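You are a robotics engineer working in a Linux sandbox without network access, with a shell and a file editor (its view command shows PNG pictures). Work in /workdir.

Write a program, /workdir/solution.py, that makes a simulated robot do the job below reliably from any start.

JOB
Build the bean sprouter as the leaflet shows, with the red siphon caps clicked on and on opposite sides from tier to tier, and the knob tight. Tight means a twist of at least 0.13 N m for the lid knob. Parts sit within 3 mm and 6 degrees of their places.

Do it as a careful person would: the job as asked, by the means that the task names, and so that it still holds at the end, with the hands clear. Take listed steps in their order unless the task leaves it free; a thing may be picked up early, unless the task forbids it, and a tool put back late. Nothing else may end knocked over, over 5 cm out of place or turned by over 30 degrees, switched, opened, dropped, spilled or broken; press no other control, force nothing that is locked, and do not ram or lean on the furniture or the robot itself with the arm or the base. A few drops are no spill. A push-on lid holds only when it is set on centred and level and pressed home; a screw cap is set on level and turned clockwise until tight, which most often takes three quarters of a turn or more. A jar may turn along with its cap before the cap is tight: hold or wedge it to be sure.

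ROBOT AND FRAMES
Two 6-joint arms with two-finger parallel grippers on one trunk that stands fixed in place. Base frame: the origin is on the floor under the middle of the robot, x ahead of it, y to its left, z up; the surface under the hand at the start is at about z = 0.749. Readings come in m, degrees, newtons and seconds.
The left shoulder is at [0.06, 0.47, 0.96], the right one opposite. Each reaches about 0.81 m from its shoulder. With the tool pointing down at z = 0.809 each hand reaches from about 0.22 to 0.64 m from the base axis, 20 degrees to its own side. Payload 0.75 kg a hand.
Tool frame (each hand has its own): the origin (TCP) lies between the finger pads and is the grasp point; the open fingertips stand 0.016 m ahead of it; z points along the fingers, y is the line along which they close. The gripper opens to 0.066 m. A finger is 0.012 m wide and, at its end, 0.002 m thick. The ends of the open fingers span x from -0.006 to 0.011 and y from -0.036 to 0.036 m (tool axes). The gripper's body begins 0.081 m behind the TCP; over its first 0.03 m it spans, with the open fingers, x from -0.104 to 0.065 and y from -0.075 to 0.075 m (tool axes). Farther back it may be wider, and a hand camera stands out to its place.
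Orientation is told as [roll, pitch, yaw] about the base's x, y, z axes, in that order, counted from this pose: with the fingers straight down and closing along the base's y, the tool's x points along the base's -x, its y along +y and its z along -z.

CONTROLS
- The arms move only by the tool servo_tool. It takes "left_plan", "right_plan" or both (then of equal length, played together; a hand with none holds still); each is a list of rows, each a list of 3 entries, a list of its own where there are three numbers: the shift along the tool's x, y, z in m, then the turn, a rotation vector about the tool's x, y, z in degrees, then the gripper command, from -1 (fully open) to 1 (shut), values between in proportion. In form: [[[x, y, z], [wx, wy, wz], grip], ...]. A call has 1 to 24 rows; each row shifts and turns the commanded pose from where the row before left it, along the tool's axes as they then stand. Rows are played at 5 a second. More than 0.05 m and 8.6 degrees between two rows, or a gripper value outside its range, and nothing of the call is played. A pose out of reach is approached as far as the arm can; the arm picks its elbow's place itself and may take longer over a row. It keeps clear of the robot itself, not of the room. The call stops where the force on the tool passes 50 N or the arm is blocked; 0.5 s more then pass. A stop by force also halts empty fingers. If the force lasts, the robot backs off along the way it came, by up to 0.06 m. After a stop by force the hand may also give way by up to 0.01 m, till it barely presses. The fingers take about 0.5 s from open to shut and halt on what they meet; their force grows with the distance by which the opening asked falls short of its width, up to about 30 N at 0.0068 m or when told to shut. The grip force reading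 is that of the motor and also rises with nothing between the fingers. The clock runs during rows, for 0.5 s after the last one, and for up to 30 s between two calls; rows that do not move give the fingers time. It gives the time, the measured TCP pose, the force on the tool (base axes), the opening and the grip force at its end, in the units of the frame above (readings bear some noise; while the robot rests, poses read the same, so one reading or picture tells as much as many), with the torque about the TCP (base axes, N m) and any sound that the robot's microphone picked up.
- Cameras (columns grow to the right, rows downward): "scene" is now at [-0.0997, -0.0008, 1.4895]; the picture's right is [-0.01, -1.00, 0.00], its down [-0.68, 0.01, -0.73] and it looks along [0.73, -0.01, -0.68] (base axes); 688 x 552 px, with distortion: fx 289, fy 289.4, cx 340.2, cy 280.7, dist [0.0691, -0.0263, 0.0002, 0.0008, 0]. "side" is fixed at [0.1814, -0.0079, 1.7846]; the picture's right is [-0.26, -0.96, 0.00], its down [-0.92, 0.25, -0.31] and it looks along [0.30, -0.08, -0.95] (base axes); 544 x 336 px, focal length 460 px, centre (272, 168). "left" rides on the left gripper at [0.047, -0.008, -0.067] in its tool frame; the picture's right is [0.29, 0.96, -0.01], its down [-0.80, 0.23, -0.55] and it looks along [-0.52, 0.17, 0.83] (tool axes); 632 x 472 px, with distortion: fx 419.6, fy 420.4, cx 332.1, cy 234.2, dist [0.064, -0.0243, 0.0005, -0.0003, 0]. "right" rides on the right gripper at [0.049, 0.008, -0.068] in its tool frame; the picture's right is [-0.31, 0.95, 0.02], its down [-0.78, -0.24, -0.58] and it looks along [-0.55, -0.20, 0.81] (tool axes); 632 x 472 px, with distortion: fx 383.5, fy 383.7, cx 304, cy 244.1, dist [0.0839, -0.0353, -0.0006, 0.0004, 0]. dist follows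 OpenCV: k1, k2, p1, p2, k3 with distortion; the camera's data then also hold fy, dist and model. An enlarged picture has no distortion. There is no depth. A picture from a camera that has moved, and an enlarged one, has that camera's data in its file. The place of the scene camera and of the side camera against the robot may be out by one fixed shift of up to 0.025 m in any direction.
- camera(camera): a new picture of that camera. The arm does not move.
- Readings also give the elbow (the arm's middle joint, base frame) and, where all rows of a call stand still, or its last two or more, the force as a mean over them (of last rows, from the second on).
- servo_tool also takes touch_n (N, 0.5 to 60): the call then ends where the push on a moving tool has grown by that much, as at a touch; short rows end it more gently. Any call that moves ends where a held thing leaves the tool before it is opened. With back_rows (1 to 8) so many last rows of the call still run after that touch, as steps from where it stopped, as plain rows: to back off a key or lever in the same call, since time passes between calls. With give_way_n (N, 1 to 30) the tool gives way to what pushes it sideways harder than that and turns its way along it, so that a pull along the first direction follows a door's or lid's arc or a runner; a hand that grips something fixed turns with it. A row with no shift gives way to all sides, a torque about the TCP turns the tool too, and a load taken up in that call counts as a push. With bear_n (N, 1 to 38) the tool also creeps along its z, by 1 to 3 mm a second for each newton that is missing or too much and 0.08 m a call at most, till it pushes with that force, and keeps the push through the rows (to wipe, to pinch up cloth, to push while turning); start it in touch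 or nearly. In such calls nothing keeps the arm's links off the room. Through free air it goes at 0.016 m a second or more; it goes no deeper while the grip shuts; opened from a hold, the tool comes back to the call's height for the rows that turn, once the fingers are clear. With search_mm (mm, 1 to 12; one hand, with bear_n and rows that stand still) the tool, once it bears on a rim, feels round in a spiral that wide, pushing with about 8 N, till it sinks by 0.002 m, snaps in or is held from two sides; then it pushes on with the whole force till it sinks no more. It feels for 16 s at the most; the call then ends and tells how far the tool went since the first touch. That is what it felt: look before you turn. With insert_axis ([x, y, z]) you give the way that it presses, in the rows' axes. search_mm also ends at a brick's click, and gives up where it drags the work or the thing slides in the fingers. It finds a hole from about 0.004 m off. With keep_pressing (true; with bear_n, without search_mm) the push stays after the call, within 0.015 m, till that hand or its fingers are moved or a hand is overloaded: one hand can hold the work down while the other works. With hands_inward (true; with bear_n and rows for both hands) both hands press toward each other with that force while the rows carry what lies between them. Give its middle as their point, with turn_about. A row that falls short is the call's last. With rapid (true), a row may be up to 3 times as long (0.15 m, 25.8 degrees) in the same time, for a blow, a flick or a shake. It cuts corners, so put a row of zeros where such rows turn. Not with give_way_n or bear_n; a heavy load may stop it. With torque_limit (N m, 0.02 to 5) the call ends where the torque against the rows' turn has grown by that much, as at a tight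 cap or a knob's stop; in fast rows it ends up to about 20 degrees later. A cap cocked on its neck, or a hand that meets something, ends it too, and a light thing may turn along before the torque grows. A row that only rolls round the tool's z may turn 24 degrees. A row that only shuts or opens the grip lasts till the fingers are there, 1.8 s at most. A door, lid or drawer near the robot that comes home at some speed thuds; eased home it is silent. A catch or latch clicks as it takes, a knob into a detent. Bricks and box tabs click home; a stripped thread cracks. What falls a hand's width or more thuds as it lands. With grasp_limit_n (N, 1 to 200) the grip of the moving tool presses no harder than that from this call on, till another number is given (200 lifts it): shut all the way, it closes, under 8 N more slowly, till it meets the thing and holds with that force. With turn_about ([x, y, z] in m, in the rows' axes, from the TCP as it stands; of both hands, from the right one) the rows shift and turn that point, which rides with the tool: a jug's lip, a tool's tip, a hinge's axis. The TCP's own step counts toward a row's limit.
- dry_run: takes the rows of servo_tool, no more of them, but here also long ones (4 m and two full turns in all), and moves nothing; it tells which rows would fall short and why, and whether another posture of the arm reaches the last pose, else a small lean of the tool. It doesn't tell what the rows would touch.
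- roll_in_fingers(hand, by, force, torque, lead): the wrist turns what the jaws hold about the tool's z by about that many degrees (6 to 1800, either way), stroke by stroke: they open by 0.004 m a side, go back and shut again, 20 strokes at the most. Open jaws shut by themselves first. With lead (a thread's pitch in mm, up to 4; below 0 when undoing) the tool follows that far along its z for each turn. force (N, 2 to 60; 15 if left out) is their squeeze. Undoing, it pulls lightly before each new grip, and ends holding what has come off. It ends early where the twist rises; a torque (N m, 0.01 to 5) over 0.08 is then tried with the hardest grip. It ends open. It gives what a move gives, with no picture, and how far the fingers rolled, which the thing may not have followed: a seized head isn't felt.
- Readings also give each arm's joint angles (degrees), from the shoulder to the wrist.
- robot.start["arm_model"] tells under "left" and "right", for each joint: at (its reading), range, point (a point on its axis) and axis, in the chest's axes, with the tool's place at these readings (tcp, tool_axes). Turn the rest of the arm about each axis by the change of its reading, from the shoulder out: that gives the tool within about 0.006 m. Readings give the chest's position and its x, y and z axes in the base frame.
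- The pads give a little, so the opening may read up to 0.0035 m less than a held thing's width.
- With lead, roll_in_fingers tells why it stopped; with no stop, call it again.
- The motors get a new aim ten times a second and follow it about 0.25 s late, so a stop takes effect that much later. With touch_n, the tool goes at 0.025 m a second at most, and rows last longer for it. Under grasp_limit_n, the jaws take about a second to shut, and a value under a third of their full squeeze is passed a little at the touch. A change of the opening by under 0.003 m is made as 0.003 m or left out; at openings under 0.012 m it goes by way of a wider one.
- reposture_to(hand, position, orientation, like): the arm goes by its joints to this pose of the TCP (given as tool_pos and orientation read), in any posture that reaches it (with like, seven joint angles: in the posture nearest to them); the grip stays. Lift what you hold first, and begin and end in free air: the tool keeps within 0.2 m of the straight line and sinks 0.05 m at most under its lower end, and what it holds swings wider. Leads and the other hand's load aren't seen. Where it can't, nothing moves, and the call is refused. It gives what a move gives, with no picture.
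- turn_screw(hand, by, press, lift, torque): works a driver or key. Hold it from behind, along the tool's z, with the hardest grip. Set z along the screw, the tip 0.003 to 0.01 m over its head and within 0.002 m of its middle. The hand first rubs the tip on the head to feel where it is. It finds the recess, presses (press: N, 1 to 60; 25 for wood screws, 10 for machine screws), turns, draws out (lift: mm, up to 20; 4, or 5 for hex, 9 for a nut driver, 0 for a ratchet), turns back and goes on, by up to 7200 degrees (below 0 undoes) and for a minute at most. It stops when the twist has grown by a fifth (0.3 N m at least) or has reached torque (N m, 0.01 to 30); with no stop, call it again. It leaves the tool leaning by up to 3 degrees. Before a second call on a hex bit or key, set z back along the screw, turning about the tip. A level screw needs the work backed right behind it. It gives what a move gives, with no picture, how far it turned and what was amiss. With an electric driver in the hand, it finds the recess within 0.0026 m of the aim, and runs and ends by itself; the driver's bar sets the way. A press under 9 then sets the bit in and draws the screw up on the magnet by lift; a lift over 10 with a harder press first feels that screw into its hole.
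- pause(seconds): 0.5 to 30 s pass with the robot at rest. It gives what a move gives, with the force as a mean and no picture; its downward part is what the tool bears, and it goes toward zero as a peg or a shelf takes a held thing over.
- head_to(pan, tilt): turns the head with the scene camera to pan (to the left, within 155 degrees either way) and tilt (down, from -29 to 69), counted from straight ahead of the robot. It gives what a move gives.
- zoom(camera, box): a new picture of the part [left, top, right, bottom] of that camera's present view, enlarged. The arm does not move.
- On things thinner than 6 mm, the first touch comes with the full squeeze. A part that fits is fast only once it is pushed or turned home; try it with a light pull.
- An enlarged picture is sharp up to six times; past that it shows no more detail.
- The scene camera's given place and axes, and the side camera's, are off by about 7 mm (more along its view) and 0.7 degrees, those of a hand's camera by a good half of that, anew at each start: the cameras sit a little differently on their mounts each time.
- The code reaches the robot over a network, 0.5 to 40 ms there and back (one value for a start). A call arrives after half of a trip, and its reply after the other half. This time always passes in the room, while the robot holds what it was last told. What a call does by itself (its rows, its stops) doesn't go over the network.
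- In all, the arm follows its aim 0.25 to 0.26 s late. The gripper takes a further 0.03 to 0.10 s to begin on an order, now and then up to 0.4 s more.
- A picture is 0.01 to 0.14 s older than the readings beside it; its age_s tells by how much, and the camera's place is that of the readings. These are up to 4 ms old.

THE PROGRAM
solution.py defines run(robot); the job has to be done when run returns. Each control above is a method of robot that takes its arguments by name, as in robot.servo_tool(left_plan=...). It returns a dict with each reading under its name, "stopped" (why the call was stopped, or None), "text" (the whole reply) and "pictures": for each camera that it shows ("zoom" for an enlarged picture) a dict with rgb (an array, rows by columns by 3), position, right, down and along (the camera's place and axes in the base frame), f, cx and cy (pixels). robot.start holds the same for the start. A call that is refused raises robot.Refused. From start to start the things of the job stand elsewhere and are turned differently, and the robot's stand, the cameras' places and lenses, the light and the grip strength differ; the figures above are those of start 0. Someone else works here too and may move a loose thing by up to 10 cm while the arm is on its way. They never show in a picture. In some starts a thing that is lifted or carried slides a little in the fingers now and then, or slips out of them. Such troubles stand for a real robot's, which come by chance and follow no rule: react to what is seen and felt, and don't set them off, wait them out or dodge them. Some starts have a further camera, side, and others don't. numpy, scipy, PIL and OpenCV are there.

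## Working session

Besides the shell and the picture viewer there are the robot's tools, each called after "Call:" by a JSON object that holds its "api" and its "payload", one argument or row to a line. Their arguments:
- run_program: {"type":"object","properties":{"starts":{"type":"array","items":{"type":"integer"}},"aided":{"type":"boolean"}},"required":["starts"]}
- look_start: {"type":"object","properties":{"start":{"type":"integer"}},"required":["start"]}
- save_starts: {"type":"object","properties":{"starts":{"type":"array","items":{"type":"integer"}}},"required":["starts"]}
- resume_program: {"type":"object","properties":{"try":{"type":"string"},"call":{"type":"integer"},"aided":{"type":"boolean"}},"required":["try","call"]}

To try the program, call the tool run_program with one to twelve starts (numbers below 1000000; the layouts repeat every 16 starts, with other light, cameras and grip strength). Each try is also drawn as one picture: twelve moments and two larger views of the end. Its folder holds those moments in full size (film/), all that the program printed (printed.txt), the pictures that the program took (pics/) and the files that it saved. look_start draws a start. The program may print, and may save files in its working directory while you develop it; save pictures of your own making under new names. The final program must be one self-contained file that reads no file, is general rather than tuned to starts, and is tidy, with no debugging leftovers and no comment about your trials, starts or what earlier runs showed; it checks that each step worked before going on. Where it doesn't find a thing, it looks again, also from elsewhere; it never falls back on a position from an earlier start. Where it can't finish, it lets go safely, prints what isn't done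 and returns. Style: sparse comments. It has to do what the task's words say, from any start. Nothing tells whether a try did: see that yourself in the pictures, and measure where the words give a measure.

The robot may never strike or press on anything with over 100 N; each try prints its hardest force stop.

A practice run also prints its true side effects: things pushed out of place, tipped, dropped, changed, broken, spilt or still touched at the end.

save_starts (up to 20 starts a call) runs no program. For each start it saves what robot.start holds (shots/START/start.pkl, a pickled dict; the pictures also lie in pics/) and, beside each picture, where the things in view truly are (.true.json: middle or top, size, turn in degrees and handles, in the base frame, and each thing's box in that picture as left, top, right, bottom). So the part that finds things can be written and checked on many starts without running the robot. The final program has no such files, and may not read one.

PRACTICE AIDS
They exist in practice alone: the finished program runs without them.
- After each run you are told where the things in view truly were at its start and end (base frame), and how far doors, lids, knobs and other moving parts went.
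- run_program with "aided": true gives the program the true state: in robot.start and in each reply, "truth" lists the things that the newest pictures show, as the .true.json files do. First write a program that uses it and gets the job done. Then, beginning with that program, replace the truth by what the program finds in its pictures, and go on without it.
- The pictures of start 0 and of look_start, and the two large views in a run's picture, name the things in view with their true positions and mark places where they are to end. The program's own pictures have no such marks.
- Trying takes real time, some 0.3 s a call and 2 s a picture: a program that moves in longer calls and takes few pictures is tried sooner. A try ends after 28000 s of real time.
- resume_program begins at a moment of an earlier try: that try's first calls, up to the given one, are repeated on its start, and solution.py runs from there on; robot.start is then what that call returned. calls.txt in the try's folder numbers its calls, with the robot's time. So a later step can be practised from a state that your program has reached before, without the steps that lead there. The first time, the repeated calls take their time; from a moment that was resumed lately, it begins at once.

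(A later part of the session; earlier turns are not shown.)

```bash
cd /workdir && cat src/s7_*.py
```

```text
# ---------------------------------------------------------------- the job

ORDER = (BASIN, *3 * (TRAY, DIVIDER, CAP), TANK, CAP, LID, KNOB)
RESTS = {TRAY: shift(z=TIER), TANK: shift(z=TIER), LID: shift(z=3), KNOB: shift(z=31),
         DIVIDER: shift(SLOT, 0, -8), CAP: shift(SPOUT[0], 0, -14)}
ENTRY = {TRAY: 6, TANK: 6, LID: 7, KNOB: 10, DIVIDER: 34, CAP: 11}
PECKS = ((0, 0), (0, 0), (1.3, 1.3), (-1.3, -1.3), (1.3, -1.3), (-1.3, 1.3))
ROLL = DEG * np.eye(6)[5]
TIGHT = 0.26


class Job:
    def __init__(self, robot):
        self.world = World(robot)
        self.belief = self.world.belief
        self.fitted, self.tight = [], False
        self.site = self.origin = None

    @property
    def top(self):
        return [thing for thing in self.fitted if thing.kind.big][-1]

    def loose(self, kind):
        return [thing for thing in self.world.all(kind) if thing not in self.fitted]

    def travel(self, arm, T):
        top = max([830] + [thing.hull()[:, 2].max() for thing in self.world.things if thing.base not in self.world.arms])
        arm.travel(T, top + 90)

    def park(self, arm):
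        home = shift(270, 520 * arm.side, 1050) @ DOWN
        if norm(gap(arm.pose(), home)[:3]) > 80:
            self.travel(arm, home)

    def engage(self, arm, T):
        for other in self.world.arms:
            if other is not arm:
                self.park(other)
        self.travel(arm, T)

    def views(self, arm, thing):
        yield self.world.hand_view(arm)
        yield self.world.scene_view([thing.pose()[:3, 3]], 1600)

    def calibrate(self, arm):
        world = self.world
        own = [thing for thing in world.things if arm.side * (thing.pose()[1, 3] + 80) > 0 and thing.kind is not BASIN]
        groups = [[thing] for thing in own if thing.kind.big] + [[t for t in own if t.kind is k] for k in (CAP, DIVIDER)]
        targets = [np.mean([thing.pose()[:3, 3] for thing in group], 0) for group in groups + [world.all(BASIN)] if group]
        for k, target in enumerate(targets):
            self.engage(arm, vantage(arm, target, (150, 100, 120)[k % 3], (0, 70, -70, 20, -50)[k % 5]))
            view = world.hand_view(arm)
            if k in (0, len(targets) - 1):
                world.see_fingers(view)
            for thing in sorted(world.things, key=lambda thing: norm(thing.pose()[:3, 3] - target))[:7]:
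                world.see(view, thing, 0.4 if thing.kind.big else 0.8, 0.8)

    def search(self):
        """Goes over the table with the hands' cameras while any part is missing."""
        for arm in self.world.arms[::-1]:
            for x, y in ((340, 60), (540, 100), (540, 380), (340, 400)):
                if self.world.missing and not arm.held:
                    self.engage(arm, vantage(arm, vector(x, arm.side * y - 60, 780), 210, 0))
                    arm.grip(66)
                    self.world.survey(self.world.hand_view(arm))

    def take_stock(self):
        """After a mishap: clears the view and checks where everything is."""
        world = self.world
        for arm in world.arms:
            if arm.held:
                arm.grip(0)
                if arm.width < 0.5:
                    world.lose(arm.held)
                    arm.held = None
            self.park(arm)
        view = world.table_view()
        while self.fitted and not world.see(view, self.top, 0.2, 0.6, SHOVES[:len(self.fitted)]):
            del self.fitted[self.fitted.index(self.top):]
        for thing in world.things.copy():
            if thing in self.fitted or thing.base in world.arms:
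                continue
            if thing.misses > 1:
                world.ghosts.append((thing.kind, thing.pose()[:2, 3]))
            hidden = world.match(view, thing).shown < 0.4 and not thing.misses
            if thing.misses > 1 or not (hidden or world.see(view, thing, 0.4, 0.65, SHOVES[:1], thing)):
                world.lose(thing)
        for thing in world.things.copy():
            if any(thing.rests_on(other) for other in world.missing):
                world.lose(thing)
        world.survey(view)
        self.search()

    def confirm(self, arm, thing):
        thing.loosen(spread(0.7, 0.3, 0.15, 0.7))
        if not self.world.see(self.world.hand_view(arm), thing, 0.06, 0.55, SHOVES[:1], thing):
            thing.misses += 1
            raise Trouble(f'the {thing.kind.name} is not where it was')

    def fetch(self, plan):
        world, arm, thing, kind = self.world, plan.arm, plan.thing, plan.thing.kind
        side, hold = thing.votes.argmax(), thing.key() @ plan.hold

        def target(height=0):
            return shift(z=height) @ thing.pose() @ hold
        arm.opening = 66
        self.engage(arm, target(HOVER + 10))
        self.confirm(arm, thing)
        arm.opening = opening_for(kind, world.size)
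        arm.lower(target(24), 12, 9)
        self.confirm(arm, thing)
        thing.misses = 0
        arm.settle(target(), 1.2)
        if arm.lower(target(), 7, 9) > 4:
            raise Trouble(f'the fingers did not get round the {kind.name}')
        arm.grip(0)
        if not (0.6 < arm.width < 5 if kind in (BASIN, TRAY, TANK, DIVIDER) else 12 < arm.width):
            arm.grip(opening_for(kind, world.size))
            raise Trouble(f'the fingers missed the {kind.name}')
        self.origin = thing.base, thing.rest @ turn(z=QUARTER * side)
        off = gap(inv(arm.pose()) @ target() @ PINCH, PINCH) * [1, 0, 1, 0, 1, kind is LID]
        thing.put(arm, scaled(nudge(PINCH, off) @ inv(plan.hold @ PINCH), 1 / world.size), GRIP_DOUBT, PINCH)
        thing.votes, arm.held = np.roll(thing.votes, -side), thing
        arm.move(shift(z=50) @ arm.pose())
        world.see(world.hand_view(arm), thing, 0.05, 0.55, SLIPS)

    def sight(self, arm, base):
        """Measures the held part against what it goes on."""
        world, thing = self.world, arm.held
        base.root().loosen(spread(0.4, 0.01, 0.01, 0.3))
        thing.loosen(0.2 * SLIPS[0])
        seen = np.any([(world.see(view, base, 0.08, 0.5, SHOVES[:2]), world.see(view, thing, 0.05, 0.55, SLIPS))
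                       for view in self.views(arm, base)], 0)
        if arm.width < 0.5 or not seen.all():
            raise Trouble(f'the {thing.kind.name} is not seen over the {base.kind.name}')

    def release(self, arm, base, rest, sigma):
        arm.ease()
        thing, arm.held = arm.held, None
        thing.put(base, rest, sigma)
        arm.grip(opening_for(thing.kind, self.world.size) + 3)
        arm.move(shift(z=70) @ arm.pose())

    def set_down(self, arm, base, rest):
        T = base.pose(self.belief.x) @ scaled(rest, self.world.size) @ inv(arm.held.local())
        self.engage(arm, shift(z=HOVER) @ T)
        arm.lower(shift(z=9) @ T, 12, 8)
        arm.lower(shift(z=-25) @ T, 3, 6, 28)
        self.release(arm, base, rest, spread(2, 0.1, 0.05, 2))

    def insert(self, arm, base, rest):
        """Lowers the held part into its seat; where it catches, lifts it and tries a little aside."""
        thing, kind = arm.held, arm.held.kind
        entry = ENTRY[kind] * self.world.size

        def target(height=0, aside=(0, 0)):
            return base.pose() @ shift(*aside, height) @ scaled(rest, self.world.size) @ inv(thing.local())
        self.engage(arm, target(entry + 35))
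        self.sight(arm, base)
        for aside in PECKS[:2 if kind.big else None]:
            if arm.pose()[2, 3] < target(entry + 5)[2, 3]:
                arm.ease()
                arm.move(target(entry + 12))
            arm.lower(target(entry + 7), 10, 8)
            arm.settle(target(), 1.2)
            self.sight(arm, base)
            arm.lower(target(entry + 2.5, aside), 2.5, 8)
            arm.settle(target(0, aside), 0.7)
            left = arm.lower(target(-6, aside), 2.5, 7, 6 + min(entry - 3, 20)) - 6
            if left < (3.5 if kind.big else 6):
                return
        if not kind.big:
            arm.ease()
            raise Trouble(f'the {kind.name} does not go in')

    def press(self, arm, force, depth):
        """Pushes harder step by step, until it snaps."""
        floor = arm.pose()[2, 3] - depth
        for _ in range(20):
            if 'snap' in arm.heard or arm.push > force or arm.pose()[2, 3] < floor:
                break
            arm.play([arm.aim + arm.give(3.5)])

    def tamp(self, arm, cap):
        """Presses a cap home with the tips of the shut fingers."""
        T = frame(cap.pose()[:3, 3], arm.pose()[:3, :3]) @ shift(-3.8, 0, -15)
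        arm.grip(0)
        arm.lower(shift(z=7) @ T, 10, 8)
        arm.settle(T, 1)
        arm.lower(shift(z=-6) @ T, 2.5, 7, 9)
        self.press(arm, 42, 6)
        arm.ease()
        arm.move(shift(z=60) @ arm.pose())

    def inspect(self, arm, thing):
        """Checks that a part which was let go sits in its place."""
        world, kind, seen = self.world, thing.kind, False
        thing.root().loosen(SHOVES[0] * (1 if kind in (CAP, KNOB) else 0.4))
        for view in self.views(arm, thing):
            if not kind.big:
                world.see(view, thing.base, doubts=SHOVES[:2])
            seen |= world.see(view, thing, 0.15, 0.55, np.outer([1, 4], spread(2, 3, 2.5, 2.5)), thing)
        corners = moved(thing.local(), kind.body) - moved(scaled(thing.rest, world.size), kind.body)
        if not seen or corners[:, 2].max() > (4 if kind.big else 7) or norm(corners.mean(0)[:2]) > 3.5:
            raise Trouble(f'the {kind.name} does not sit in its place')

    def choose_tier(self):
        """The next tray or the tank, and its rest: the choice that leaves the easiest carries."""
        world, kind = self.world, ORDER[len(self.fitted)]
        tiers = self.loose(TRAY) + self.loose(TANK)
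        rests = RESTS[kind] @ turn(z=QUARTER * np.arange(4))
        firsts = range(4) if self.top.kind is BASIN else [2]
        cost = {(thing, k): Plan(world, thing, shift(z=TIER) @ self.top.pose() @ rests[k]).cost
                for thing in tiers for k in {*firsts, 0}}
        orders = [(*trays, *self.loose(TANK)) for trays in itertools.permutations(self.loose(TRAY))]
        orders = [order for order in orders if order[0] in self.due(kind)]
        order, first = min(itertools.product(orders, firsts),
                           key=lambda c: sum(cost[thing, (c[1] + 2 * k) % 4] for k, thing in enumerate(c[0])))
        return [order[0]], rests[first]

    def due(self, kind):
        """The parts that may come next; one that is in hand or on the stack goes first."""
        things = self.loose(kind)
        if not things:
            raise Trouble(f'no {kind.name} was found')
        return [thing for thing in things if not isinstance(thing.base, Spot)] or things

    def fit_next(self):
        world, kind = self.world, ORDER[len(self.fitted)]
        for arm in world.arms:
            if arm.held and arm.held.kind is not kind:
                self.set_down(arm, *self.origin)
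        things = self.due(kind)
        if kind is BASIN:
            base, rest = self.site, shift(z=BASIN.height)
        else:
            base, rest = self.top, RESTS[kind]
        if kind in (TRAY, TANK):
            things, rest = self.choose_tier()
        place = base.pose(self.belief.x) @ scaled(rest, world.size)
        plan = min((Plan(world, thing, place) for thing in things), key=lambda plan: plan.cost)
        arm, thing = plan.arm, plan.thing
        if plan.cost > 1000:
            if arm.held:
                self.set_down(arm, *self.origin)
            raise Trouble(f'the {kind.name} cannot be brought to its place')
        if not arm.held:
            self.fetch(plan)
        if kind is BASIN:
            self.set_down(arm, base, rest @ plan.spin)
        else:
            arm.heard = ''
            self.insert(arm, base, rest @ plan.spin)
            if kind is CAP:
                self.press(arm, 36, 5)
            self.release(arm, base, rest @ plan.spin, spread(0.6, 1 if kind.big else 3, 0.7, 0.7))
        self.inspect(arm, thing)
        if kind is CAP and 'snap' not in arm.heard:
            self.tamp(arm, thing)
        if kind in (TRAY, TANK) and (plan.spin @ thing.key())[0, 0] < 0.5:
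            raise Trouble(f'the {kind.name} still has to be turned')
        self.fitted.append(thing)

    def take_knob(self, arm, T):
        """Grips the knob afresh with the wrist wound back, and bears on it lightly."""
        arm.grip(opening_for(KNOB, self.world.size) + 4)
        T = T @ turn(z=-150 * DEG - arm.solve(T)[0][5])
        arm.play([arm.aim + ROLL * (-150 - arm.q[5] / DEG)])
        if arm.pose()[2, 3] < T[2, 3] - 3:
            arm.move(shift(z=10) @ T)
        arm.lower(shift(z=22) @ T, 12, 9)
        arm.settle(T, 1)
        arm.lower(shift(z=1) @ T, 7, 9)
        arm.settle(T, 1)
        arm.grip(0)
        arm.relaxed = arm.aim - arm.q
        if arm.width < 22:
            raise Trouble('the fingers missed the lid knob')

    def tighten(self):
        """Runs the knob down, then twists it while pressing the stack on the table so that it cannot turn along."""
        world, lid, knob = self.world, self.top, self.fitted[-1]

        def target():
            return shift(*knob.pose()[:3, 3]) @ DOWN
        arm = max(world.arms, key=lambda arm: arm.solve(target())[1])
        above = shift(z=50) @ target()
        self.engage(arm, above @ turn(z=-150 * DEG - arm.solve(above)[0][5]))
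        twists, twist, held_back = [], 0, 0
        try:
            for _ in range(8):
                lid.root().loosen(SHOVES[0])
                knob.loosen(spread(0.2, 1, 0.2, 0.2))
                view = world.hand_view(arm)
                world.see(view, lid, 0.15, doubts=SHOVES)
                world.see(view, knob)
                self.take_knob(arm, target())
                while arm.q[5] < 145 * DEG and held_back < 80:
                    snug = twist > 0.07
                    held_back += snug
                    force = np.clip(0.6 * ((16 if snug else 6) - arm.push), -3, 4)
                    arm.play([arm.aim + arm.give(force) + ROLL * (0 if twist > TIGHT else 0.7 if snug else 16)])
                    before, twist = twist, arm.twist - np.percentile(twists or [0.04], 40)
                    if not snug:
                        twists.append(arm.twist)
                    if min(before, twist) > TIGHT:
                        self.tight = True
                        return
                arm.ease()
            raise Trouble('the knob does not get tight')
        finally:
            arm.ease()
            arm.grip(opening_for(KNOB, world.size) + 10)
            arm.move(shift(z=70) @ arm.pose())

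    def prepare(self):
        world = self.world
        for arm in world.arms:
            self.park(arm)
        view = world.table_view()
        world.survey(view, tidy=True)
        for arm in world.arms:
            self.calibrate(arm)
        self.search()
        self.due(BASIN)
        self.site = Spot(TABLE, *building_site(world, view)[:2])

    def build(self):
        for _ in range(12):
            try:
                if self.site is None:
                    self.prepare()
                else:
                    self.take_stock()
                while len(self.fitted) < len(ORDER):
                    self.fit_next()
                if not self.tight:
                    self.tighten()
                return
            except (Trouble, self.world.robot.Refused) as trouble:
                print(f'Setback: {trouble}')

    def withdraw(self):
        for arm in self.world.arms:
            if arm.held:
                self.set_down(arm, *self.origin)
            self.park(arm)


def run(robot):
    job = Job(robot)
    job.build()
    job.withdraw()
    undone = [f'fit the {kind.name}' for kind in ORDER[len(job.fitted):]] + ['tighten the knob'] * (not job.tight)
    print('Not done: ' + ', '.join(undone) if undone else 'The sprouter is built.')
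```

```bash
cd /workdir && cat src/d_log.py lib.py mk.sh lg.sh ed.py c1.py c2.py
```

```text
import pickle, traceback
np.set_printoptions(precision=2, suppress=True, linewidth=200)
_log = open('log.txt', 'w'); _D = dict(n=0, calls=0, t=0, view=None, items=[], truth={}); _P = []
_NAMES = {'sprouter basin': BASIN, 'seed tray': TRAY, 'seed divider': DIVIDER, 'water tank': TANK, 'sprouter lid': LID, 'siphon cap': CAP, 'lid knob': KNOB}
def note(*a):
    a = [round(float(x), 2) if isinstance(x, (float, np.floating)) else x for x in a]
    print(f"[{_D['calls']} {_D['t']:.0f}s]", *a, file=_log, flush=True)
class _Robot:
    def __init__(s, r): s.r = r; s.start = r.start; s.Refused = r.Refused
    def __getattr__(s, name):
        def call(**k):
            _D['calls'] += 1; r = getattr(s.r, name)(**k); _D['t'] = r.get('t', _D['t'])
            extra = {k: v for k, v in r.items() if not k.startswith(('left', 'right', 'chest', 'head')) and k not in ('text', 't', 'pictures', 'truth', 'taken') and v}
            if extra: note('   EXTRA', str(extra)[:300])
            if r.get('pictures'): _D['truth'] = r.get('truth') or []; _D['pic'] = list(r['pictures'].values())[0]
            return r
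        return call
def _flush():
    v = _D['view']
    if v is None: return
    im = np.uint8(np.clip((np.clip(v.rgb, 0, 255) / 255) ** .75 * 255, 0, 255))
    for shapes, M, col, clear in _D['items']:
        for s in shapes:
            for p in v.pixel(moved(M, v.trace(s, M)[0]))[::2]:
                if abs(p).max() < 5000 and clear[v.index(p)]: cv2.circle(im, tuple((p * 16).astype(int).tolist()), 16, col, -1, cv2.LINE_AA, 4)
    cv2.imwrite(f'v{v.n:04d}.jpg', im[..., ::-1], [1, 90]); _D['view'] = None; _D['items'] = []
def _wrap(cls, name):
    def deco(f):
        old = getattr(cls, name); setattr(cls, name, lambda self, *a, **k: f(old, self, *a, **k))
    return deco
def _vs_truth(world, thing):
    b = thing.kind.body; c = moved(thing.pose(), np.array([[0, 0, 5.5 if thing.kind is LID else b[:, 2].min() / 2]]) * world.size)[0]
    ts = [t for t in _D['truth'] if _NAMES.get(t['name']) is thing.kind]
    if not ts: return ''
    t = min(ts, key=lambda t: norm(1000 * np.array(t['centre']) - c))
    yaw = np.arctan2(thing.pose()[1, 0], thing.pose()[0, 0]) / DEG
    return f"true-est {np.round(1000 * np.array(t['centre']) - c, 1)} yaw {(t['yaw'] - yaw + 45) % 90 - 45:.1f} tilt {t['tilt']}/{np.arccos(min(1, thing.pose()[2, 2])) / DEG:.1f} z {t.get('foot_top_z')}"
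def _newview(old, self, *a, **k):
    _flush(); v = old(self, *a, **k); v.n = _D['calls']; _D['view'] = v; v.pic = _D['pic']; return v
_wrap(World, 'hand_view')(_newview); _wrap(World, 'scene_view')(_newview)
@_wrap(World, 'match')
def _(old, self, view, thing, *a, **k):
    M0, S0 = self.belief.predict(self.in_view(view, thing)); m = old(self, view, thing, *a, **k)
    if m.shown > .03 and view.size[0] < 900:
        note(f"   v{view.n} {view.arm.name if view.arm else 'scene'} {thing.kind.name}{' held' if thing.base in self.arms else ''} q{m.quality:.2f} s{m.shown:.2f} z{m.surprise:.1f}", gap(inv(M0) @ m.pose, np.eye(4)) / spread(1, 1, 1, 1), _vs_truth(self, thing))
        _P.append((view.n, thing.kind.name, thing.base in self.arms, M0, S0, m.pose, m.quality, thing.block.start, view.arm and view.arm.name, [a.q for a in self.arms], np.packbits(view.clear)))
    if view is _D['view'] and (m.quality > .75 or view.size[0] < 900): _D['items'].append((thing.kind.shapes, m.pose, (255, 0, 255) if m.quality > .6 else (255, 255, 0), view.clear))
    return m
@_wrap(Arm, 'lower')
def _(old, self, T, *a, **k):
    _D['trace'] = (T, [])
    try: return old(self, T, *a, **k)
    finally: note('   lower', ' '.join(_D.pop('trace')[1]))
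@_wrap(Arm, 'settle')
def _(old, self, T, *a, **k):
    _D['trace'] = (T, []); r = old(self, T, *a, **k); tr = _D.pop('trace')[1]
    if tr: note('   settle', ' '.join(tr))
    return r
@_wrap(Arm, 'read')
def _(old, self, r):
    old(self, r)
    if 'twist' in _D and 'trace' not in _D: _D['twist'].append(f'{self.q[5] / DEG:.0f}/{self.push:.0f}N/{self.twist:.2f}' + ('o' if self.opening else ''))
    if 'trace' in _D:
        e = gap(self.pose(), _D['trace'][0]); _D['trace'][1].append(f'({e[0]:.1f},{e[1]:.1f},{e[2]:.1f}|{norm(e[3:]) / DEG:.1f}|{self.push:.0f}N)')
@_wrap(Job, 'fetch')
def _(old, self, p):
    t = p.thing
    note('FETCH', t.kind.name, t.pose()[:3, 3], 'size', f'{self.world.size:.4f}', p.arm.name, 'cost', p.cost, p.hold[:3, 3], 'lean', np.arccos(-p.hold[2, 2]) / DEG, 'votes', t.votes)
    old(self, p); note('  width', p.arm.width)
@_wrap(Job, 'insert')
def _(old, self, arm, base, rest):
    try: old(self, arm, base, rest)
    finally: arm.held and note('PLACED', arm.held.kind.name, gap(arm.held.pose(), base.pose() @ scaled(rest, self.world.size)) / spread(1, 1, 1, 1), 'slip', self.belief.x[arm.held.block] / spread(1, 1, 1, 1))
@_wrap(Job, 'inspect')
def _(old, self, arm, thing):
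    try: old(self, arm, thing)
    finally: note('AFTER', thing.kind.name, self.belief.x[thing.block] / spread(1, 1, 1, 1), thing.votes if thing.votes.any() else '')
@_wrap(Job, 'press')
def _(old, self, arm, *a):
    _D['trace'] = (arm.pose(), [])
    try: return old(self, arm, *a)
    finally: note('   press', ' '.join(_D.pop('trace')[1]))
@_wrap(Job, 'tighten')
def _(old, self):
    _D['twist'] = []
    try: return old(self)
    finally: note('TWIST', ' '.join(_D.pop('twist')))
@_wrap(World, 'survey')
def _(old, self, view, *a, **k):
    m = list(self.missing); old(self, view, *a, **k)
    note('SURVEY', f'v{view.n}', 'found', len(m) - len(self.missing), [(t.kind.name, t.pose()[:3, 3].round()) for t in m if t in self.things] if len(m) < 8 else '', 'missing', [t.kind.name for t in self.missing])
_print = print
def print(*a, **k):
    if 'file' not in k: note('PRINT', *a)
    _print(*a, **k)
_run = run
def run(robot):
    try: _run(_Robot(robot))
    except Exception: note(traceback.format_exc()); raise
    finally: _flush(); pickle.dump(_P, open('matches.pkl', 'wb'))
import os; os.environ["OMP_NUM_THREADS"]=os.environ["OPENBLAS_NUM_THREADS"]="1"
import pickle, glob, sys, time
for _f in sorted(glob.glob('/workdir/src/s[0-9]_*.py')): exec(compile(open(_f).read(),_f,'exec'))
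np.set_printoptions(precision=2,suppress=True,linewidth=200)
def readT(r,h): return frame(1000*np.array(r[h+'_tool_pos']),Rotation.from_euler('xyz',r[h+'_orientation'],degrees=True).as_matrix())@DOWN
def draw(view,items,k=1.5,gamma=.75):
    im=np.uint8(np.clip((np.clip(view.rgb,0,255)/255)**gamma*255,0,255))
    im[view.clear==0]=im[view.clear==0]*.8+np.array([25,25,0])
    im=cv2.resize(im,None,fx=k,fy=k,interpolation=cv2.INTER_CUBIC)
    for it in items:
        shapes,M=it[:2]; col=it[2] if len(it)>2 else (255,0,255)
        for s in shapes:
            for p in view.pixel(moved(M,view.trace(s,M)[0])):
                if abs(p).max()<5000: cv2.circle(im,tuple((((p+.5)*k-.5)*16).astype(int).tolist()),18,col,-1,cv2.LINE_AA,4)
    return im
def show(ims,cols=3,name='pics/m.png'):
    h=max(i.shape[0] for i in ims); w=max(i.shape[1] for i in ims)
    M=np.zeros((h*((len(ims)+cols-1)//cols),w*cols,3),np.uint8)
    for k,i in enumerate(ims): M[k//cols*h:k//cols*h+i.shape[0],k%cols*w:k%cols*w+i.shape[1]]=i
    cv2.imwrite('/workdir/'+name,M[...,::-1])
def edge_pixels(v,shape,M,reach=3):
    P,n=v.trace(shape,M); C=moved(M,P); u=v.pixel(C); ok=(v.clear[v.index(u)]>0)&(C[:,2]>15)
    o,f,J,_=v.edges([shape],M,reach)
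    return (u[ok]+o[:,None]*n[ok])[f]
def hull_dist(v,shape,M,q):
    u=v.pixel(moved(M,shape.points)); h=u[cv2.convexHull(np.float32(u),returnPoints=False)[:,0]]
    e=np.roll(h,-1,0)-h; n=unit(e[:,::-1]*[1,-1]); n*=np.sign(np.sum(n*(h-h.mean(0)),1))[:,None]
    return (q@n.T-np.sum(n*h,1)).max(1)
def gn(f,z,its=4,c=1.):
    for _ in range(its):
        r=f(z); J=np.stack([(f(z+1e-3*e)-r)*1e3 for e in np.eye(len(z))],1); w=1/(1+(r/c)**2)**2
        H=J.T*w@J+np.eye(len(z)); z=z-np.linalg.solve(H,J.T*w@r+z)
    return z,f(z),np.sqrt(np.diag(inv(H)))
def plot(curves,w=300,h=220,title='',xr=None,yr=None):
    im=np.full((h,w,3),255,np.uint8); A=np.concatenate([np.c_[x,y] for x,y in curves]); lo,hi=A.min(0)-1e-6,A.max(0)+1e-6
    if xr: lo[0],hi[0]=xr
    if yr: lo[1],hi[1]=yr
    for (x,y),c in zip(curves,itertools.cycle([(220,0,0),(0,150,0),(0,0,220),(200,150,0),(0,170,170),(170,0,170)])):
        p=np.int32((np.c_[x,y]-lo)/(hi-lo)*[w-10,-(h-24)]+[5,h-5]); cv2.polylines(im,[p],False,c,1,cv2.LINE_AA)
        for a in p: cv2.circle(im,tuple(a.tolist()),1,c,-1)
    cv2.putText(im,f'{title} x{lo[0]:.1f}..{hi[0]:.1f} y{lo[1]:.2f}..{hi[1]:.2f}',(2,12),0,.4,(0,0,0)); cv2.rectangle(im,(0,0),(w-1,h-1),(150,150,150)); return im
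NAMES={'sprouter basin':BASIN,'seed tray':TRAY,'seed divider':DIVIDER,'water tank':TANK,'sprouter lid':LID,'siphon cap':CAP,'lid knob':KNOB}
class Replay:
    def __init__(s,st):
        s.L=pickle.load(open(f'/workdir/runs/009_start{st}/log.pkl','rb')); s.start=pickle.load(open(f'/workdir/shots/{st%16}/start.pkl','rb')); s.start['pictures']['scene']=s.L[0]['pic']; s.i=0
        for h,y in(('left',.52),('right',-.52)): s.start[h+'_tool_pos']=[.27,y,1.05]
        s.truth=list({(t['name'],tuple(t['centre'])):t for l in s.L for t in l['truth']}.values())
    def head_to(s,**k): pass
    def camera(s,camera): return {'pictures':{'scene':s.L[0]['pic']}}
    def zoom(s,**k): s.i+=1; return {'pictures':{'zoom':s.L[s.i]['pic']}}
import json
class Run:
    def __init__(s,name):
        s.dir=glob.glob(f'/workdir/runs/{name}*')[0]; s.st=int(s.dir.split('start')[-1])
        calls=[l.split() for l in open(s.dir+'/calls.txt')]
        ns=[int(c[0]) for c in calls if c[3] in('camera','zoom')]
        fs=sorted([f for f in glob.glob(s.dir+'/pics/*.png') if '/000_' not in f],key=lambda f:int(f.split('/')[-1].split('_')[0]))
        s.files=dict(zip(ns,fs)); s.M=pickle.load(open(s.dir+'/matches.pkl','rb'))
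        s.gains={c:grey_gain(s.load(f'{s.dir}/pics/000_{c}.png')) for c in('left','right','scene')}; s.gains['zoom']=s.gains['scene']
        if os.path.exists(f'/workdir/shots/{s.st}'):
            s.start=pickle.load(open(f'/workdir/shots/{s.st}/start.pkl','rb'))
            s.truth=list({(t['name'],tuple(t['centre'])):t for f in glob.glob(f'/workdir/shots/{s.st}/pics/*.true.json') for t in json.load(open(f))['things'] if t['name'] in NAMES}.values())
    def load(s,f): return dict(json.load(open(f[:-3]+'json')),rgb=cv2.imread(f)[...,::-1])
    def cam(s,n): return s.files[n].split('_')[-1][:-4]
    def view(s,n,table=False): return View(mosaic([s.load(s.files[k]) for k in(n-2,n-1,n)]) if table else s.load(s.files[n]),s.gains[s.cam(n)])
#!/bin/bash
cd /workdir; cat src/s[0-9]_*.py > solution.py; for f in "$@"; do cat src/d_$f.py >> solution.py; done; python3 -c "compile(open('solution.py').read(),'s','exec')"; wc -l solution.py
#!/bin/bash
# lg.sh RUN FROM TO [grep -v pattern] : compact log between call numbers
awk -F'[][ ]' -v a=$2 -v b=$3 '/^\[/{n=$2} n>=a&&n<=b' runs/$1*/log.txt | grep -v -E "${4:-^$}" | sed -E 's/^\[([0-9]+) [0-9]+s\]/\1/; s/seed |siphon |water //g; s/ z \[[0-9., ]*\]$//; s/true-est/T/; s/ +/ /g; s/\[ /[/g' | cut -c1-${W:-330}
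def sub(f,*pairs):
    import glob; f=glob.glob('/workdir/src/'+f+'*')[0]; s=open(f).read()
    for a,b in zip(pairs[::2],pairs[1::2]):
        assert a in s,a
        s=s.replace(a,b)
    open(f,'w').write(s)
def between(f,a,b,new):
    import glob; f=glob.glob('/workdir/src/'+f+'*')[0]; s=open(f).read()
    i=s.index(a); j=s.index(b,i+1) if b else len(s); open(f,'w').write(s[:i]+new+s[j:])
exec(open('lib.py').read())
def collect(name):
    r=Run(name); w=World(r)
    n0=sorted(r.files)[3]; v=r.view(n0,True); v.arm=None; v.pose=lambda x,v=v:nudge(v.stated,x[...,w.head])
    for a in w.arms: a.q=a.solve(shift(270,520*a.side,1050)@DOWN)[0]
    w.survey(v,True); obs=[]
    for t in w.things:
        m=w.match(v,t); obs.append((n0,None,v.stated,t.kind.name,m.pose,m.offset,m.J))
    first={}
    for n,kind,held,M0,S0,pose,qual,block,arm,qs,clear in r.M:
        if held: first.setdefault(block,n)
    last=None
    for n,kind,held,M0,S0,pose,qual,block,arm,qs,clear in r.M:
        if arm and n<first.get(block,9999) and qual>.85:
            if n!=last: v=r.view(n); last=n
            v.clear=np.unpackbits(clear)[:v.valid.size].reshape(v.valid.shape)
            K=[k for k in KINDS if k.name==kind][0]
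            m=Match(v,K.shapes,pose,np.diag(spread(.15,.6,.15,.15)**2))
            if m.shown>(.25 if K.big else .8) and m.quality>.85: obs.append((n,arm,qs[arm=='right'],kind,m.pose,m.offset,m.J))
    return obs
D={n:collect(n) for n in('013_start18','013_start33','013_start35','017_start36','017_start37','017_start38')}
pickle.dump(D,open('c1.pkl','wb')); print({k:len(v) for k,v in D.items()})
exec(open('lib.py').read())
D=pickle.load(open('c1.pkl','rb'))
def setup(name,sig,extra=None):
    r=Run(name); w=World(r); b=w.belief
    s=np.mean([t['size'][0] for t in r.truth if NAMES[t['name']].big])/.11; b.x[SIZE]=s
    if extra: extra(w)
    class Fix:
        def pose(s,x): return np.eye(4)
    for t in r.truth:
        K=NAMES[t['name']]; th=[m for m in w.missing if m.kind is K][0]; w.missing.remove(th); w.things.append(th)
        c=1e3*np.array(t['centre']); z=(c[2]+1e3*sum(t['foot_top_z']))/3+s*(-5.5 if K is LID else K.height/2)
        f=Fix(); f.pose=lambda x,T=shift(c[0],c[1],z):T+0*x[...,:1,None]
        th.put(f,turn(z=t['yaw']*DEG),sig)
    res=[]
    for n,arm,q,kind,pose,off,J in D[name]:
        class V: pass
        v=V(); v.arm=arm and w.arms[arm=='right']
        v.pose=(lambda x,a=v.arm,q=q:a.pose(x,q)@a.lens(x)) if arm else (lambda x,q=q:nudge(q,x[...,w.head]))
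        res.append([n,v,kind,pose,off,J])
    return r,w,res
def solve(w,res,upto=9999,slack=(.35,.15),assign=None):
    b=w.belief; b.commit(); x0,P0=b.prior; ms=[]
    for i,(n,v,kind,pose,off,J) in enumerate(res):
        if n>upto: continue
        T=v.pose(b.x)@scaled(pose,b.x[SIZE])
        th=w.things[assign[i]] if assign else min((t for t in w.things if t.kind.name==kind),key=lambda t:norm(t.pose()[:3,3]-T[:3,3]))
        R=inv(th.pose())@T; per=th.kind.period; k=np.round(np.arctan2(R[1,0],R[0,0])/per)*per
        m=Match.__new__(Match); m.pose,m.offset,m.J=pose@turn(z=-k),off,J
        pivot=shift(z=85) if v.arm else m.pose; sg=spread(slack[0],slack[0],slack[1],slack[1]) if v.arm else spread(.12,.12,.08,.08)
        f=m.residual(w.in_view(v,th),gap(nudge(pivot,np.diag(sg))@inv(pivot)@m.pose,m.pose).T); ms.append((n,v,th,m,f))
        if (not assign and (i<45 or i%8==0)) or i==len(res)-1 or res[i+1][0]>upto:
            for it in range(2 if not assign else 6):
                H=inv(P0); g=H@(b.x-x0)
                for *_,f in ms:
                    r=f(b.probes()); Jx=(r[1:]-r[0])*1e5; H=H+Jx@Jx.T; g=g+Jx@r[0]
                b.P=inv(H); b.x=b.x-b.P@g
    return ms
if __name__=='__main__':
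  for name in sys.argv[1:]:
    r,w,res=setup(name,spread(.35,.25,.03,.35)); ms=solve(w,res); x=w.belief.x
    print(name,'size',x[0].round(4),'head',x[w.head]/spread(1,1,1,1))
    for a in w.arms+[None]:
        chi=np.array([norm(f(x)) for n,v,th,m,f in ms if v.arm is a])
        print(' ',a and a.name,len(chi),'rms chi',np.sqrt(np.mean(chi**2)).round(2),'max',chi.max().round(1),*( ('off',x[a.offset]/DEG,'sag',x[a.sag]/DEG,'mount',x[a.mount]/spread(1,1,1,1)) if a else ()))
    print('  thing dev rms',np.sqrt(np.mean([x[t.block][:3]**2 for t in w.things],0)))
    assign=[w.things.index(m[2]) for m in ms]
    for upto in (27,9999):
        r,w,res=setup(name,spread(50,50,.1,5)); solve(w,res,upto,assign=assign); x=w.belief.x
        print('  free',upto,'mean err',np.mean([x[t.block][:3] for t in w.things],0),'sd',np.std([x[t.block][:3] for t in w.things],0),'sigma',np.sqrt(np.diag(w.belief.P))[w.things[0].block][:3],'size',x[0].round(4))
```

```bash
cd /workdir && cat runs/017_start36/printed.txt | head -30; grep -E "FETCH|PLACED|AFTER|PRINT|EXTRA|SURVEY" runs/017_start36/log.txt | cut -c1-220 | head -60
```

```text
Setback: the divider does not sit in its place
Setback: the divider is not where it was
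Setback: the divider is not where it was
Setback: the divider is not seen over the seed tray
Setback: the divider is not seen over the seed tray
Setback: the divider is not seen over the seed tray
Setback: the divider is not seen over the seed tray
Setback: the divider is not seen over the seed tray
Setback: the divider is not seen over the seed tray
Setback: the divider is not seen over the seed tray
Setback: the divider does not sit in its place
Setback: the divider is not seen over the seed tray
Not done: fit the divider, fit the siphon cap, fit the seed tray, fit the divider, fit the siphon cap, fit the seed tray, fit the divider, fit the siphon cap, fit the water tank, fit the siphon cap, fit the lid, fit the lid knob, tighten the knob
[7 8s] SURVEY v7 found 14  missing []
[26 58s] FETCH basin [516.13 -50.06 793.28] size 1.0660 right cost 0.42 [-57.25  -3.    -5.06] lean 0.0 votes [0. 0. 0. 0.]
[54 88s] AFTER basin [-0.42 -2.7   0.   -0.01 -0.01 -0.23] 
[54 88s] FETCH seed tray [383.24 268.18 807.67] size 1.0671 left cost 0.68 [57.31 -1.3  -4.77] lean 8.0 votes [ 5.    0.58  0.76 -0.11]
[89 121s] PLACED seed tray [ 1.33 -1.15 -0.67 -0.34 -0.24  0.19] slip [-0.52  0.2   0.97 -0.54 -0.05 -0.07]
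[94 125s] AFTER seed tray [-0.25 -0.14 -0.05 -0.03  0.07  0.02] [ 9.88  1.43  0.41 -0.87]
[94 125s] FETCH divider [ 543.33 -344.73  790.66] size 1.0686 right cost 0.75 [ 0.   14.1  -0.82] lean 0.0 votes [0. 0. 0. 0.]
[138 165s] PLACED divider [ 1.11 -0.13 -0.01  0.04 -0.23  0.  ] slip [ 0.39  0.11  0.63  0.21 -0.43 -0.15]
[143 170s] AFTER divider [ 0.56 -5.98  7.64  5.72  8.3  -0.44] 
[143 170s] PRINT Setback: the divider does not sit in its place
[147 174s] SURVEY v147 found 0 [] missing []
[147 174s] FETCH divider [359.46 -83.72 820.13] size 1.0685 right cost 1.09 [ 0.   14.1  -0.82] lean 0.0 votes [0. 0. 0. 0.]
[149 178s] PRINT Setback: the divider is not where it was
[153 182s] SURVEY v153 found 0 [] missing []
[153 182s] FETCH divider [359.48 -83.7  819.97] size 1.0685 right cost 1.09 [ 0.   14.1  -0.82] lean 0.0 votes [0. 0. 0. 0.]
[155 187s] PRINT Setback: the divider is not where it was
[159 191s] SURVEY v159 found 1 [('divider', array([394.,  46., 805.]))] missing []
[159 191s] FETCH divider [ 559.12 -461.05  791.55] size 1.0685 right cost 0.76 [ 0.   14.1  -0.82] lean 0.0 votes [0. 0. 0. 0.]
[181 216s] PLACED divider [ 0.01 -0.94 40.95 -0.04  0.07 -0.14] slip [ 0.36 -0.    0.59 -0.11 -0.38  0.04]
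[181 216s] PRINT Setback: the divider is not seen over the seed tray
[186 221s] SURVEY v186 found 1 [('divider', array([393.,  46., 806.]))] missing []
[194 233s] PLACED divider [ 0.57  0.09 42.43 -0.   -0.12  0.11] slip [ 0.33  0.02  0.6   0.07 -0.45 -0.07]
[194 233s] PRINT Setback: the divider is not seen over the seed tray
[199 239s] SURVEY v199 found 1 [('divider', array([402.,  47., 793.]))] missing []
[207 250s] PLACED divider [ 0.43 -1.   43.11  0.29  0.41 -0.1 ] slip [ 0.21  0.02  0.35  0.11 -0.28  0.02]
[207 250s] PRINT Setback: the divider is not seen over the seed tray
[212 255s] SURVEY v212 found 1 [('divider', array([393.,  46., 806.]))] missing []
[221 268s] PLACED divider [ 0.48 -0.51 42.21 -0.09  0.03  0.02] slip [ 0.33  0.08  0.1   0.27 -0.37  0.  ]
[221 268s] PRINT Setback: the divider is not seen over the seed tray
[226 273s] SURVEY v226 found 1 [('divider', array([398.,  47., 799.]))] missing []
[234 284s] PLACED divider [ 0.52  0.37 43.08  0.05  0.06 -0.  ] slip [ 0.36  0.05  0.27  0.37 -0.41 -0.05]
[234 284s] PRINT Setback: the divider is not seen over the seed tray
[239 290s] SURVEY v239 found 1 [('divider', array([400.,  47., 797.]))] missing []
[247 302s] PLACED divider [-0.58  0.5  43.77 -0.09  0.07  0.29] slip [ 0.32  0.09  0.    0.4  -0.4  -0.03]
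[247 302s] PRINT Setback: the divider is not seen over the seed tray
[252 307s] SURVEY v252 found 1 [('divider', array([403.,  47., 792.]))] missing []
[260 319s] PLACED divider [ 0.54  0.87 42.86 -0.03  0.05 -0.19] slip [ 0.35  0.11 -0.12  0.44 -0.39 -0.07]
[260 319s] PRINT Setback: the divider is not seen over the seed tray
[265 324s] SURVEY v265 found 1 [('divider', array([401.,  47., 795.]))] missing []
[291 351s] PLACED divider [ 1.81  0.36 -5.87  0.28 -0.27  0.03] slip [-1.59  3.52 37.24 15.31 12.08  1.33]
[296 355s] AFTER divider [ 0.76 -9.65 10.1  15.87  7.97 -1.02] 
[296 355s] PRINT Setback: the divider does not sit in its place
[300 359s] SURVEY v300 found 1 [('divider', array([399.,  47., 797.]))] missing []
[300 359s] FETCH divider [367.91 -81.29 836.56] size 1.0677 right cost 1.09 [ 0.   14.08 -0.81] lean 0.0 votes [0. 0. 0. 0.]
[325 386s] PLACED divider [ 3.4   4.5  42.89  0.39 -0.01  4.75] slip [-0.06  0.54  0.69  1.12 -0.43  0.99]
[325 386s] PRINT Setback: the divider is not seen over the seed tray
[339 403s] PRINT Not done: fit the divider, fit the siphon cap, fit the seed tray, fit the divider, fit the siphon cap, fit the seed tray, fit the divider, fit the siphon cap, fit the water tank, fit the siphon cap, fit 
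```

```bash
cd /workdir && grep -E "FETCH|PLACED|AFTER|PRINT|EXTRA|SURVEY" runs/017_start37/log.txt | cut -c1-260 | head -50; echo; grep -E "FETCH|PLACED|AFTER|PRINT|EXTRA|SURVEY" runs/017_start38/log.txt | cut -c1-260 | head -50
```

```text
[7 8s] SURVEY v7 found 14  missing []
[26 59s] FETCH basin [ 532.38 -130.85  794.47] size 1.0694 right cost 0.06 [-57.43  -3.    -5.11] lean 0.0 votes [0. 0. 0. 0.]
[53 86s] AFTER basin [-2.28 -5.31 -1.03  0.08 -1.44 -0.08] 
[53 86s] PRINT Setback: the basin does not sit in its place
[57 90s] SURVEY v57 found 0 [] missing []
[57 90s] FETCH basin [351.69 -85.82 789.88] size 1.0717 right cost 0.0 [57.55 -3.   -5.15] lean 0.0 votes [0. 0. 0. 0.]
[86 118s] AFTER basin [-3.69 -2.5  -1.13 -0.24 -0.93 -0.22] 
[86 118s] PRINT Setback: the basin does not sit in its place
[90 122s] SURVEY v90 found 0 [] missing []
[90 122s] FETCH basin [350.01 -82.84 787.18] size 1.0724 right cost 0.0 [57.59 -3.   -5.16] lean 0.0 votes [0. 0. 0. 0.]
[102 136s]    EXTRA {'stopped': 'stopped in row 8 (right hand): the held thing left the tool; the commanded pose is now the measured one', 'stopped in row 8 (right hand)': 'the held thing left the tool; the commanded pose is now the measured one'}
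[102 136s] PRINT Setback: the right arm was stopped: stopped in row 8 (right hand): the held thing left the tool; the commanded pose is now the measured one
[107 141s] SURVEY v107 found 1 [('basin', array([348., -80., 786.]))] missing []
[107 141s] FETCH basin [348.01 -80.49 786.06] size 1.0725 right cost 0.0 [57.59 -3.   -5.16] lean 0.0 votes [0. 0. 0. 0.]
[135 168s] AFTER basin [-1.01  0.39 -0.01 -0.01 -0.01 -0.29] 
[135 168s] FETCH seed tray [523.59 121.64 804.26] size 1.0729 left cost 0.68 [-57.61   1.3   -4.87] lean 8.0 votes [17.    3.54  6.42 -1.04]
[175 207s] PLACED seed tray [ 0.45 -0.14  6.6  -0.17 -0.19 -0.22] slip [-2.69  0.31  1.24 -0.83 -2.05  0.03]
[180 212s] AFTER seed tray [-0.23 -0.94  4.65 -3.54  0.26 -0.35] [22.8   4.13  5.55  0.4 ]
[180 212s] PRINT Setback: the seed tray does not sit in its place
[184 216s] SURVEY v184 found 0 [] missing []
[184 216s] FETCH seed tray [353.02 -77.97 830.39] size 1.0743 right cost 0.0 [-57.69   3.    -5.19] lean 0.0 votes [25.73  4.39  5.59  1.11]
[214 241s] PLACED seed tray [-0.14  0.37  0.67  0.07 -0.1  -0.18] slip [-0.33  0.06 -0.13  0.01 -0.02  0.15]
[219 245s] AFTER seed tray [ 0.13 -0.15  0.92 -0.14  0.12 -0.05] [35.7   4.91  5.48  2.67]
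[219 245s] FETCH divider [ 584.32 -422.11  786.62] size 1.0745 right cost 0.74 [ 0.   14.19 -0.89] lean 0.0 votes [0. 0. 0. 0.]
[261 282s] PLACED divider [ 0.8   0.9   0.27  0.24 -0.44 -0.37] slip [ 0.63  0.01 -0.14  0.3  -0.72 -0.06]
[266 286s] AFTER divider [-1.4   2.08  0.41 -2.68 -5.98 -0.18] 
[266 286s] FETCH siphon cap [ 435.5  -345.59  781.44] size 1.0742 right cost 0.75 [1.5  2.6  0.18] lean 0.0 votes [0. 0. 0. 0.]
[299 314s] PLACED siphon cap [ 0.96  2.62 -0.51  0.5  -0.17  0.18] slip [-1.42 -0.07  1.23  2.37  6.46 -0.86]
[301 316s]    EXTRA {'heard': 'snap'}
[306 320s] AFTER siphon cap [-0.12  0.11  0.04 -0.25  0.51 -0.01] 
[306 320s] FETCH seed tray [352.72 237.69 807.77] size 1.0739 left cost 1.0 [57.67 -1.3  -4.88] lean 8.0 votes [ 4.68  1.74 16.   -0.34]
[350 361s] PLACED seed tray [ 0.37 -0.63  8.61 -0.18 -0.41 -0.37] slip [-0.54  0.19  3.02 -1.03  0.73 -0.11]
[355 366s] AFTER seed tray [ 2.28  1.7   6.76 -0.27 -0.06 -0.48] [24.26  1.12  4.62  2.5 ]
[355 366s] PRINT Setback: the seed tray does not sit in its place
[359 371s] SURVEY v359 found 0 [] missing ['seed tray']
[362 376s] SURVEY v362 found 0 [] missing ['seed tray']
[365 379s] SURVEY v365 found 0 [] missing ['seed tray']
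[368 383s] SURVEY v368 found 0 [] missing ['seed tray']
[371 386s] SURVEY v371 found 0 [] missing ['seed tray']
[375 394s] SURVEY v375 found 0 [] missing ['seed tray']
[378 397s] SURVEY v378 found 0 [] missing ['seed tray']
[381 400s] SURVEY v381 found 0 [] missing ['seed tray']
[384 403s] SURVEY v384 found 0 [] missing ['seed tray']
[384 403s] FETCH seed tray [369.7  103.59 804.1 ] size 1.0742 left cost 0.7 [57.69 -1.3  -4.89] lean 8.0 votes [-0.57 18.09  7.38 -1.2 ]
[424 436s]    EXTRA {'stopped': 'stopped in row 2 (left hand): the force on the tool passed its limit at 60 N (the readings are from after the stop); the commanded pose is now the measured one', 'stops so far': '1, the hardest at 60 N', 'stopped in row 2 (left
[424 436s] PLACED seed tray [-3.27  0.86 34.06 -2.11 -0.34 -0.65] slip [-0.39  0.33 -0.22  7.5  -9.58 -0.43]
[424 436s] PRINT Setback: the left arm was stopped: stopped in row 2 (left hand): the force on the tool passed its limit at 60 N (the readings are from after the stop); the commanded pose is now the measured one
[425 436s]    EXTRA {'stops so far': '1, the hardest at 60 N'}
[426 441s]    EXTRA {'stops so far': '1, the hardest at 60 N'}
[429 441s] SURVEY v429 found 0 [] missing ['seed tray']

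[7 8s] SURVEY v7 found 14  missing []
[26 54s] FETCH basin [556.69   2.75 797.23] size 1.0160 left cost 5.09 [-54.56  19.81  -6.51] lean 24.0 votes [0. 0. 0. 0.]
[56 87s] AFTER basin [-0.65 -0.72 -0.01 -0.01 -0.01  0.52] 
[56 87s] FETCH seed tray [313.03 290.8  813.7 ] size 1.0143 left cost 0.19 [54.47 -3.   -4.23] lean 0.0 votes [ 5.    0.55  0.88 -0.33]
[88 118s] PLACED seed tray [ 0.42 -0.12  1.03 -0.34 -0.32 -0.05] slip [-0.42 -0.1  -0.79 -0.35  0.45 -0.07]
[93 122s] AFTER seed tray [ 0.04 -0.22  0.51 -0.11 -0.14 -0.15] [14.98  1.99  0.53  0.06]
[93 122s] FETCH divider [ 565.99 -260.65  797.61] size 1.0141 right cost 0.65 [ 0.   13.22 -0.17] lean 0.0 votes [0. 0. 0. 0.]
[157 177s]    EXTRA {'stopped': 'stopped in row 1 (right hand): the force on the tool passed its limit at 50 N (the readings are from after the stop); the commanded pose is now the measured one', 'stops so far': '1, the hardest at 50 N', 'stopped in row 1 (rig
[157 177s] PLACED divider [-0.98  1.95 44.08  0.52  0.05  0.24] slip [  9.16  -0.77 -50.87  -6.78  -9.24  -1.28]
[157 177s] PRINT Setback: the right arm was stopped: stopped in row 1 (right hand): the force on the tool passed its limit at 50 N (the readings are from after the stop); the commanded pose is now the measured one
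[158 178s]    EXTRA {'stops so far': '1, the hardest at 50 N'}
[159 182s]    EXTRA {'stops so far': '1, the hardest at 50 N'}
[162 182s] SURVEY v162 found 0 [] missing []
[163 187s]    EXTRA {'stops so far': '1, the hardest at 50 N'}
[166 188s]    EXTRA {'stops so far': '1, the hardest at 50 N'}
[167 189s]    EXTRA {'stops so far': '1, the hardest at 50 N'}
[170 191s]    EXTRA {'stops so far': '1, the hardest at 50 N'}
[171 191s]    EXTRA {'stops so far': '1, the hardest at 50 N'}
[172 192s]    EXTRA {'stops so far': '1, the hardest at 50 N'}
[173 193s]    EXTRA {'stops so far': '1, the hardest at 50 N'}
[174 194s]    EXTRA {'stops so far': '1, the hardest at 50 N'}
[175 194s]    EXTRA {'stops so far': '1, the hardest at 50 N'}
[176 195s]    EXTRA {'stops so far': '1, the hardest at 50 N'}
[177 196s]    EXTRA {'stops so far': '1, the hardest at 50 N'}
[178 198s]    EXTRA {'stops so far': '1, the hardest at 50 N'}
[179 199s]    EXTRA {'stops so far': '1, the hardest at 50 N'}
[180 199s]    EXTRA {'stops so far': '1, the hardest at 50 N'}
[181 200s]    EXTRA {'stops so far': '1, the hardest at 50 N'}
[184 202s]    EXTRA {'stops so far': '1, the hardest at 50 N'}
[185 202s]    EXTRA {'stops so far': '1, the hardest at 50 N'}
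[186 203s]    EXTRA {'stops so far': '1, the hardest at 50 N'}
[187 204s]    EXTRA {'stops so far': '1, the hardest at 50 N'}
[188 204s]    EXTRA {'stops so far': '1, the hardest at 50 N'}
[189 205s]    EXTRA {'stops so far': '1, the hardest at 50 N'}
[190 206s]    EXTRA {'stops so far': '1, the hardest at 50 N'}
[191 207s]    EXTRA {'stops so far': '1, the hardest at 50 N'}
[192 207s]    EXTRA {'stops so far': '1, the hardest at 50 N'}
[193 208s]    EXTRA {'stops so far': '1, the hardest at 50 N'}
[194 209s]    EXTRA {'stops so far': '1, the hardest at 50 N'}
[195 210s]    EXTRA {'stops so far': '1, the hardest at 50 N'}
[196 210s]    EXTRA {'stops so far': '1, the hardest at 50 N'}
[197 212s]    EXTRA {'stops so far': '1, the hardest at 50 N'}
[198 212s]    EXTRA {'stops so far': '1, the hardest at 50 N'}
[201 214s]    EXTRA {'stops so far': '1, the hardest at 50 N'}
[202 215s]    EXTRA {'stops so far': '1, the hardest at 50 N'}
[203 216s]    EXTRA {'stops so far': '1, the hardest at 50 N'}
[204 217s]    EXTRA {'stops so far': '1, the hardest at 50 N'}
[205 217s]    EXTRA {'stops so far': '1, the hardest at 50 N'}
[206 218s]    EXTRA {'stops so far': '1, the hardest at 50 N'}
[207 219s]    EXTRA {'stops so far': '1, the hardest at 50 N'}
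```

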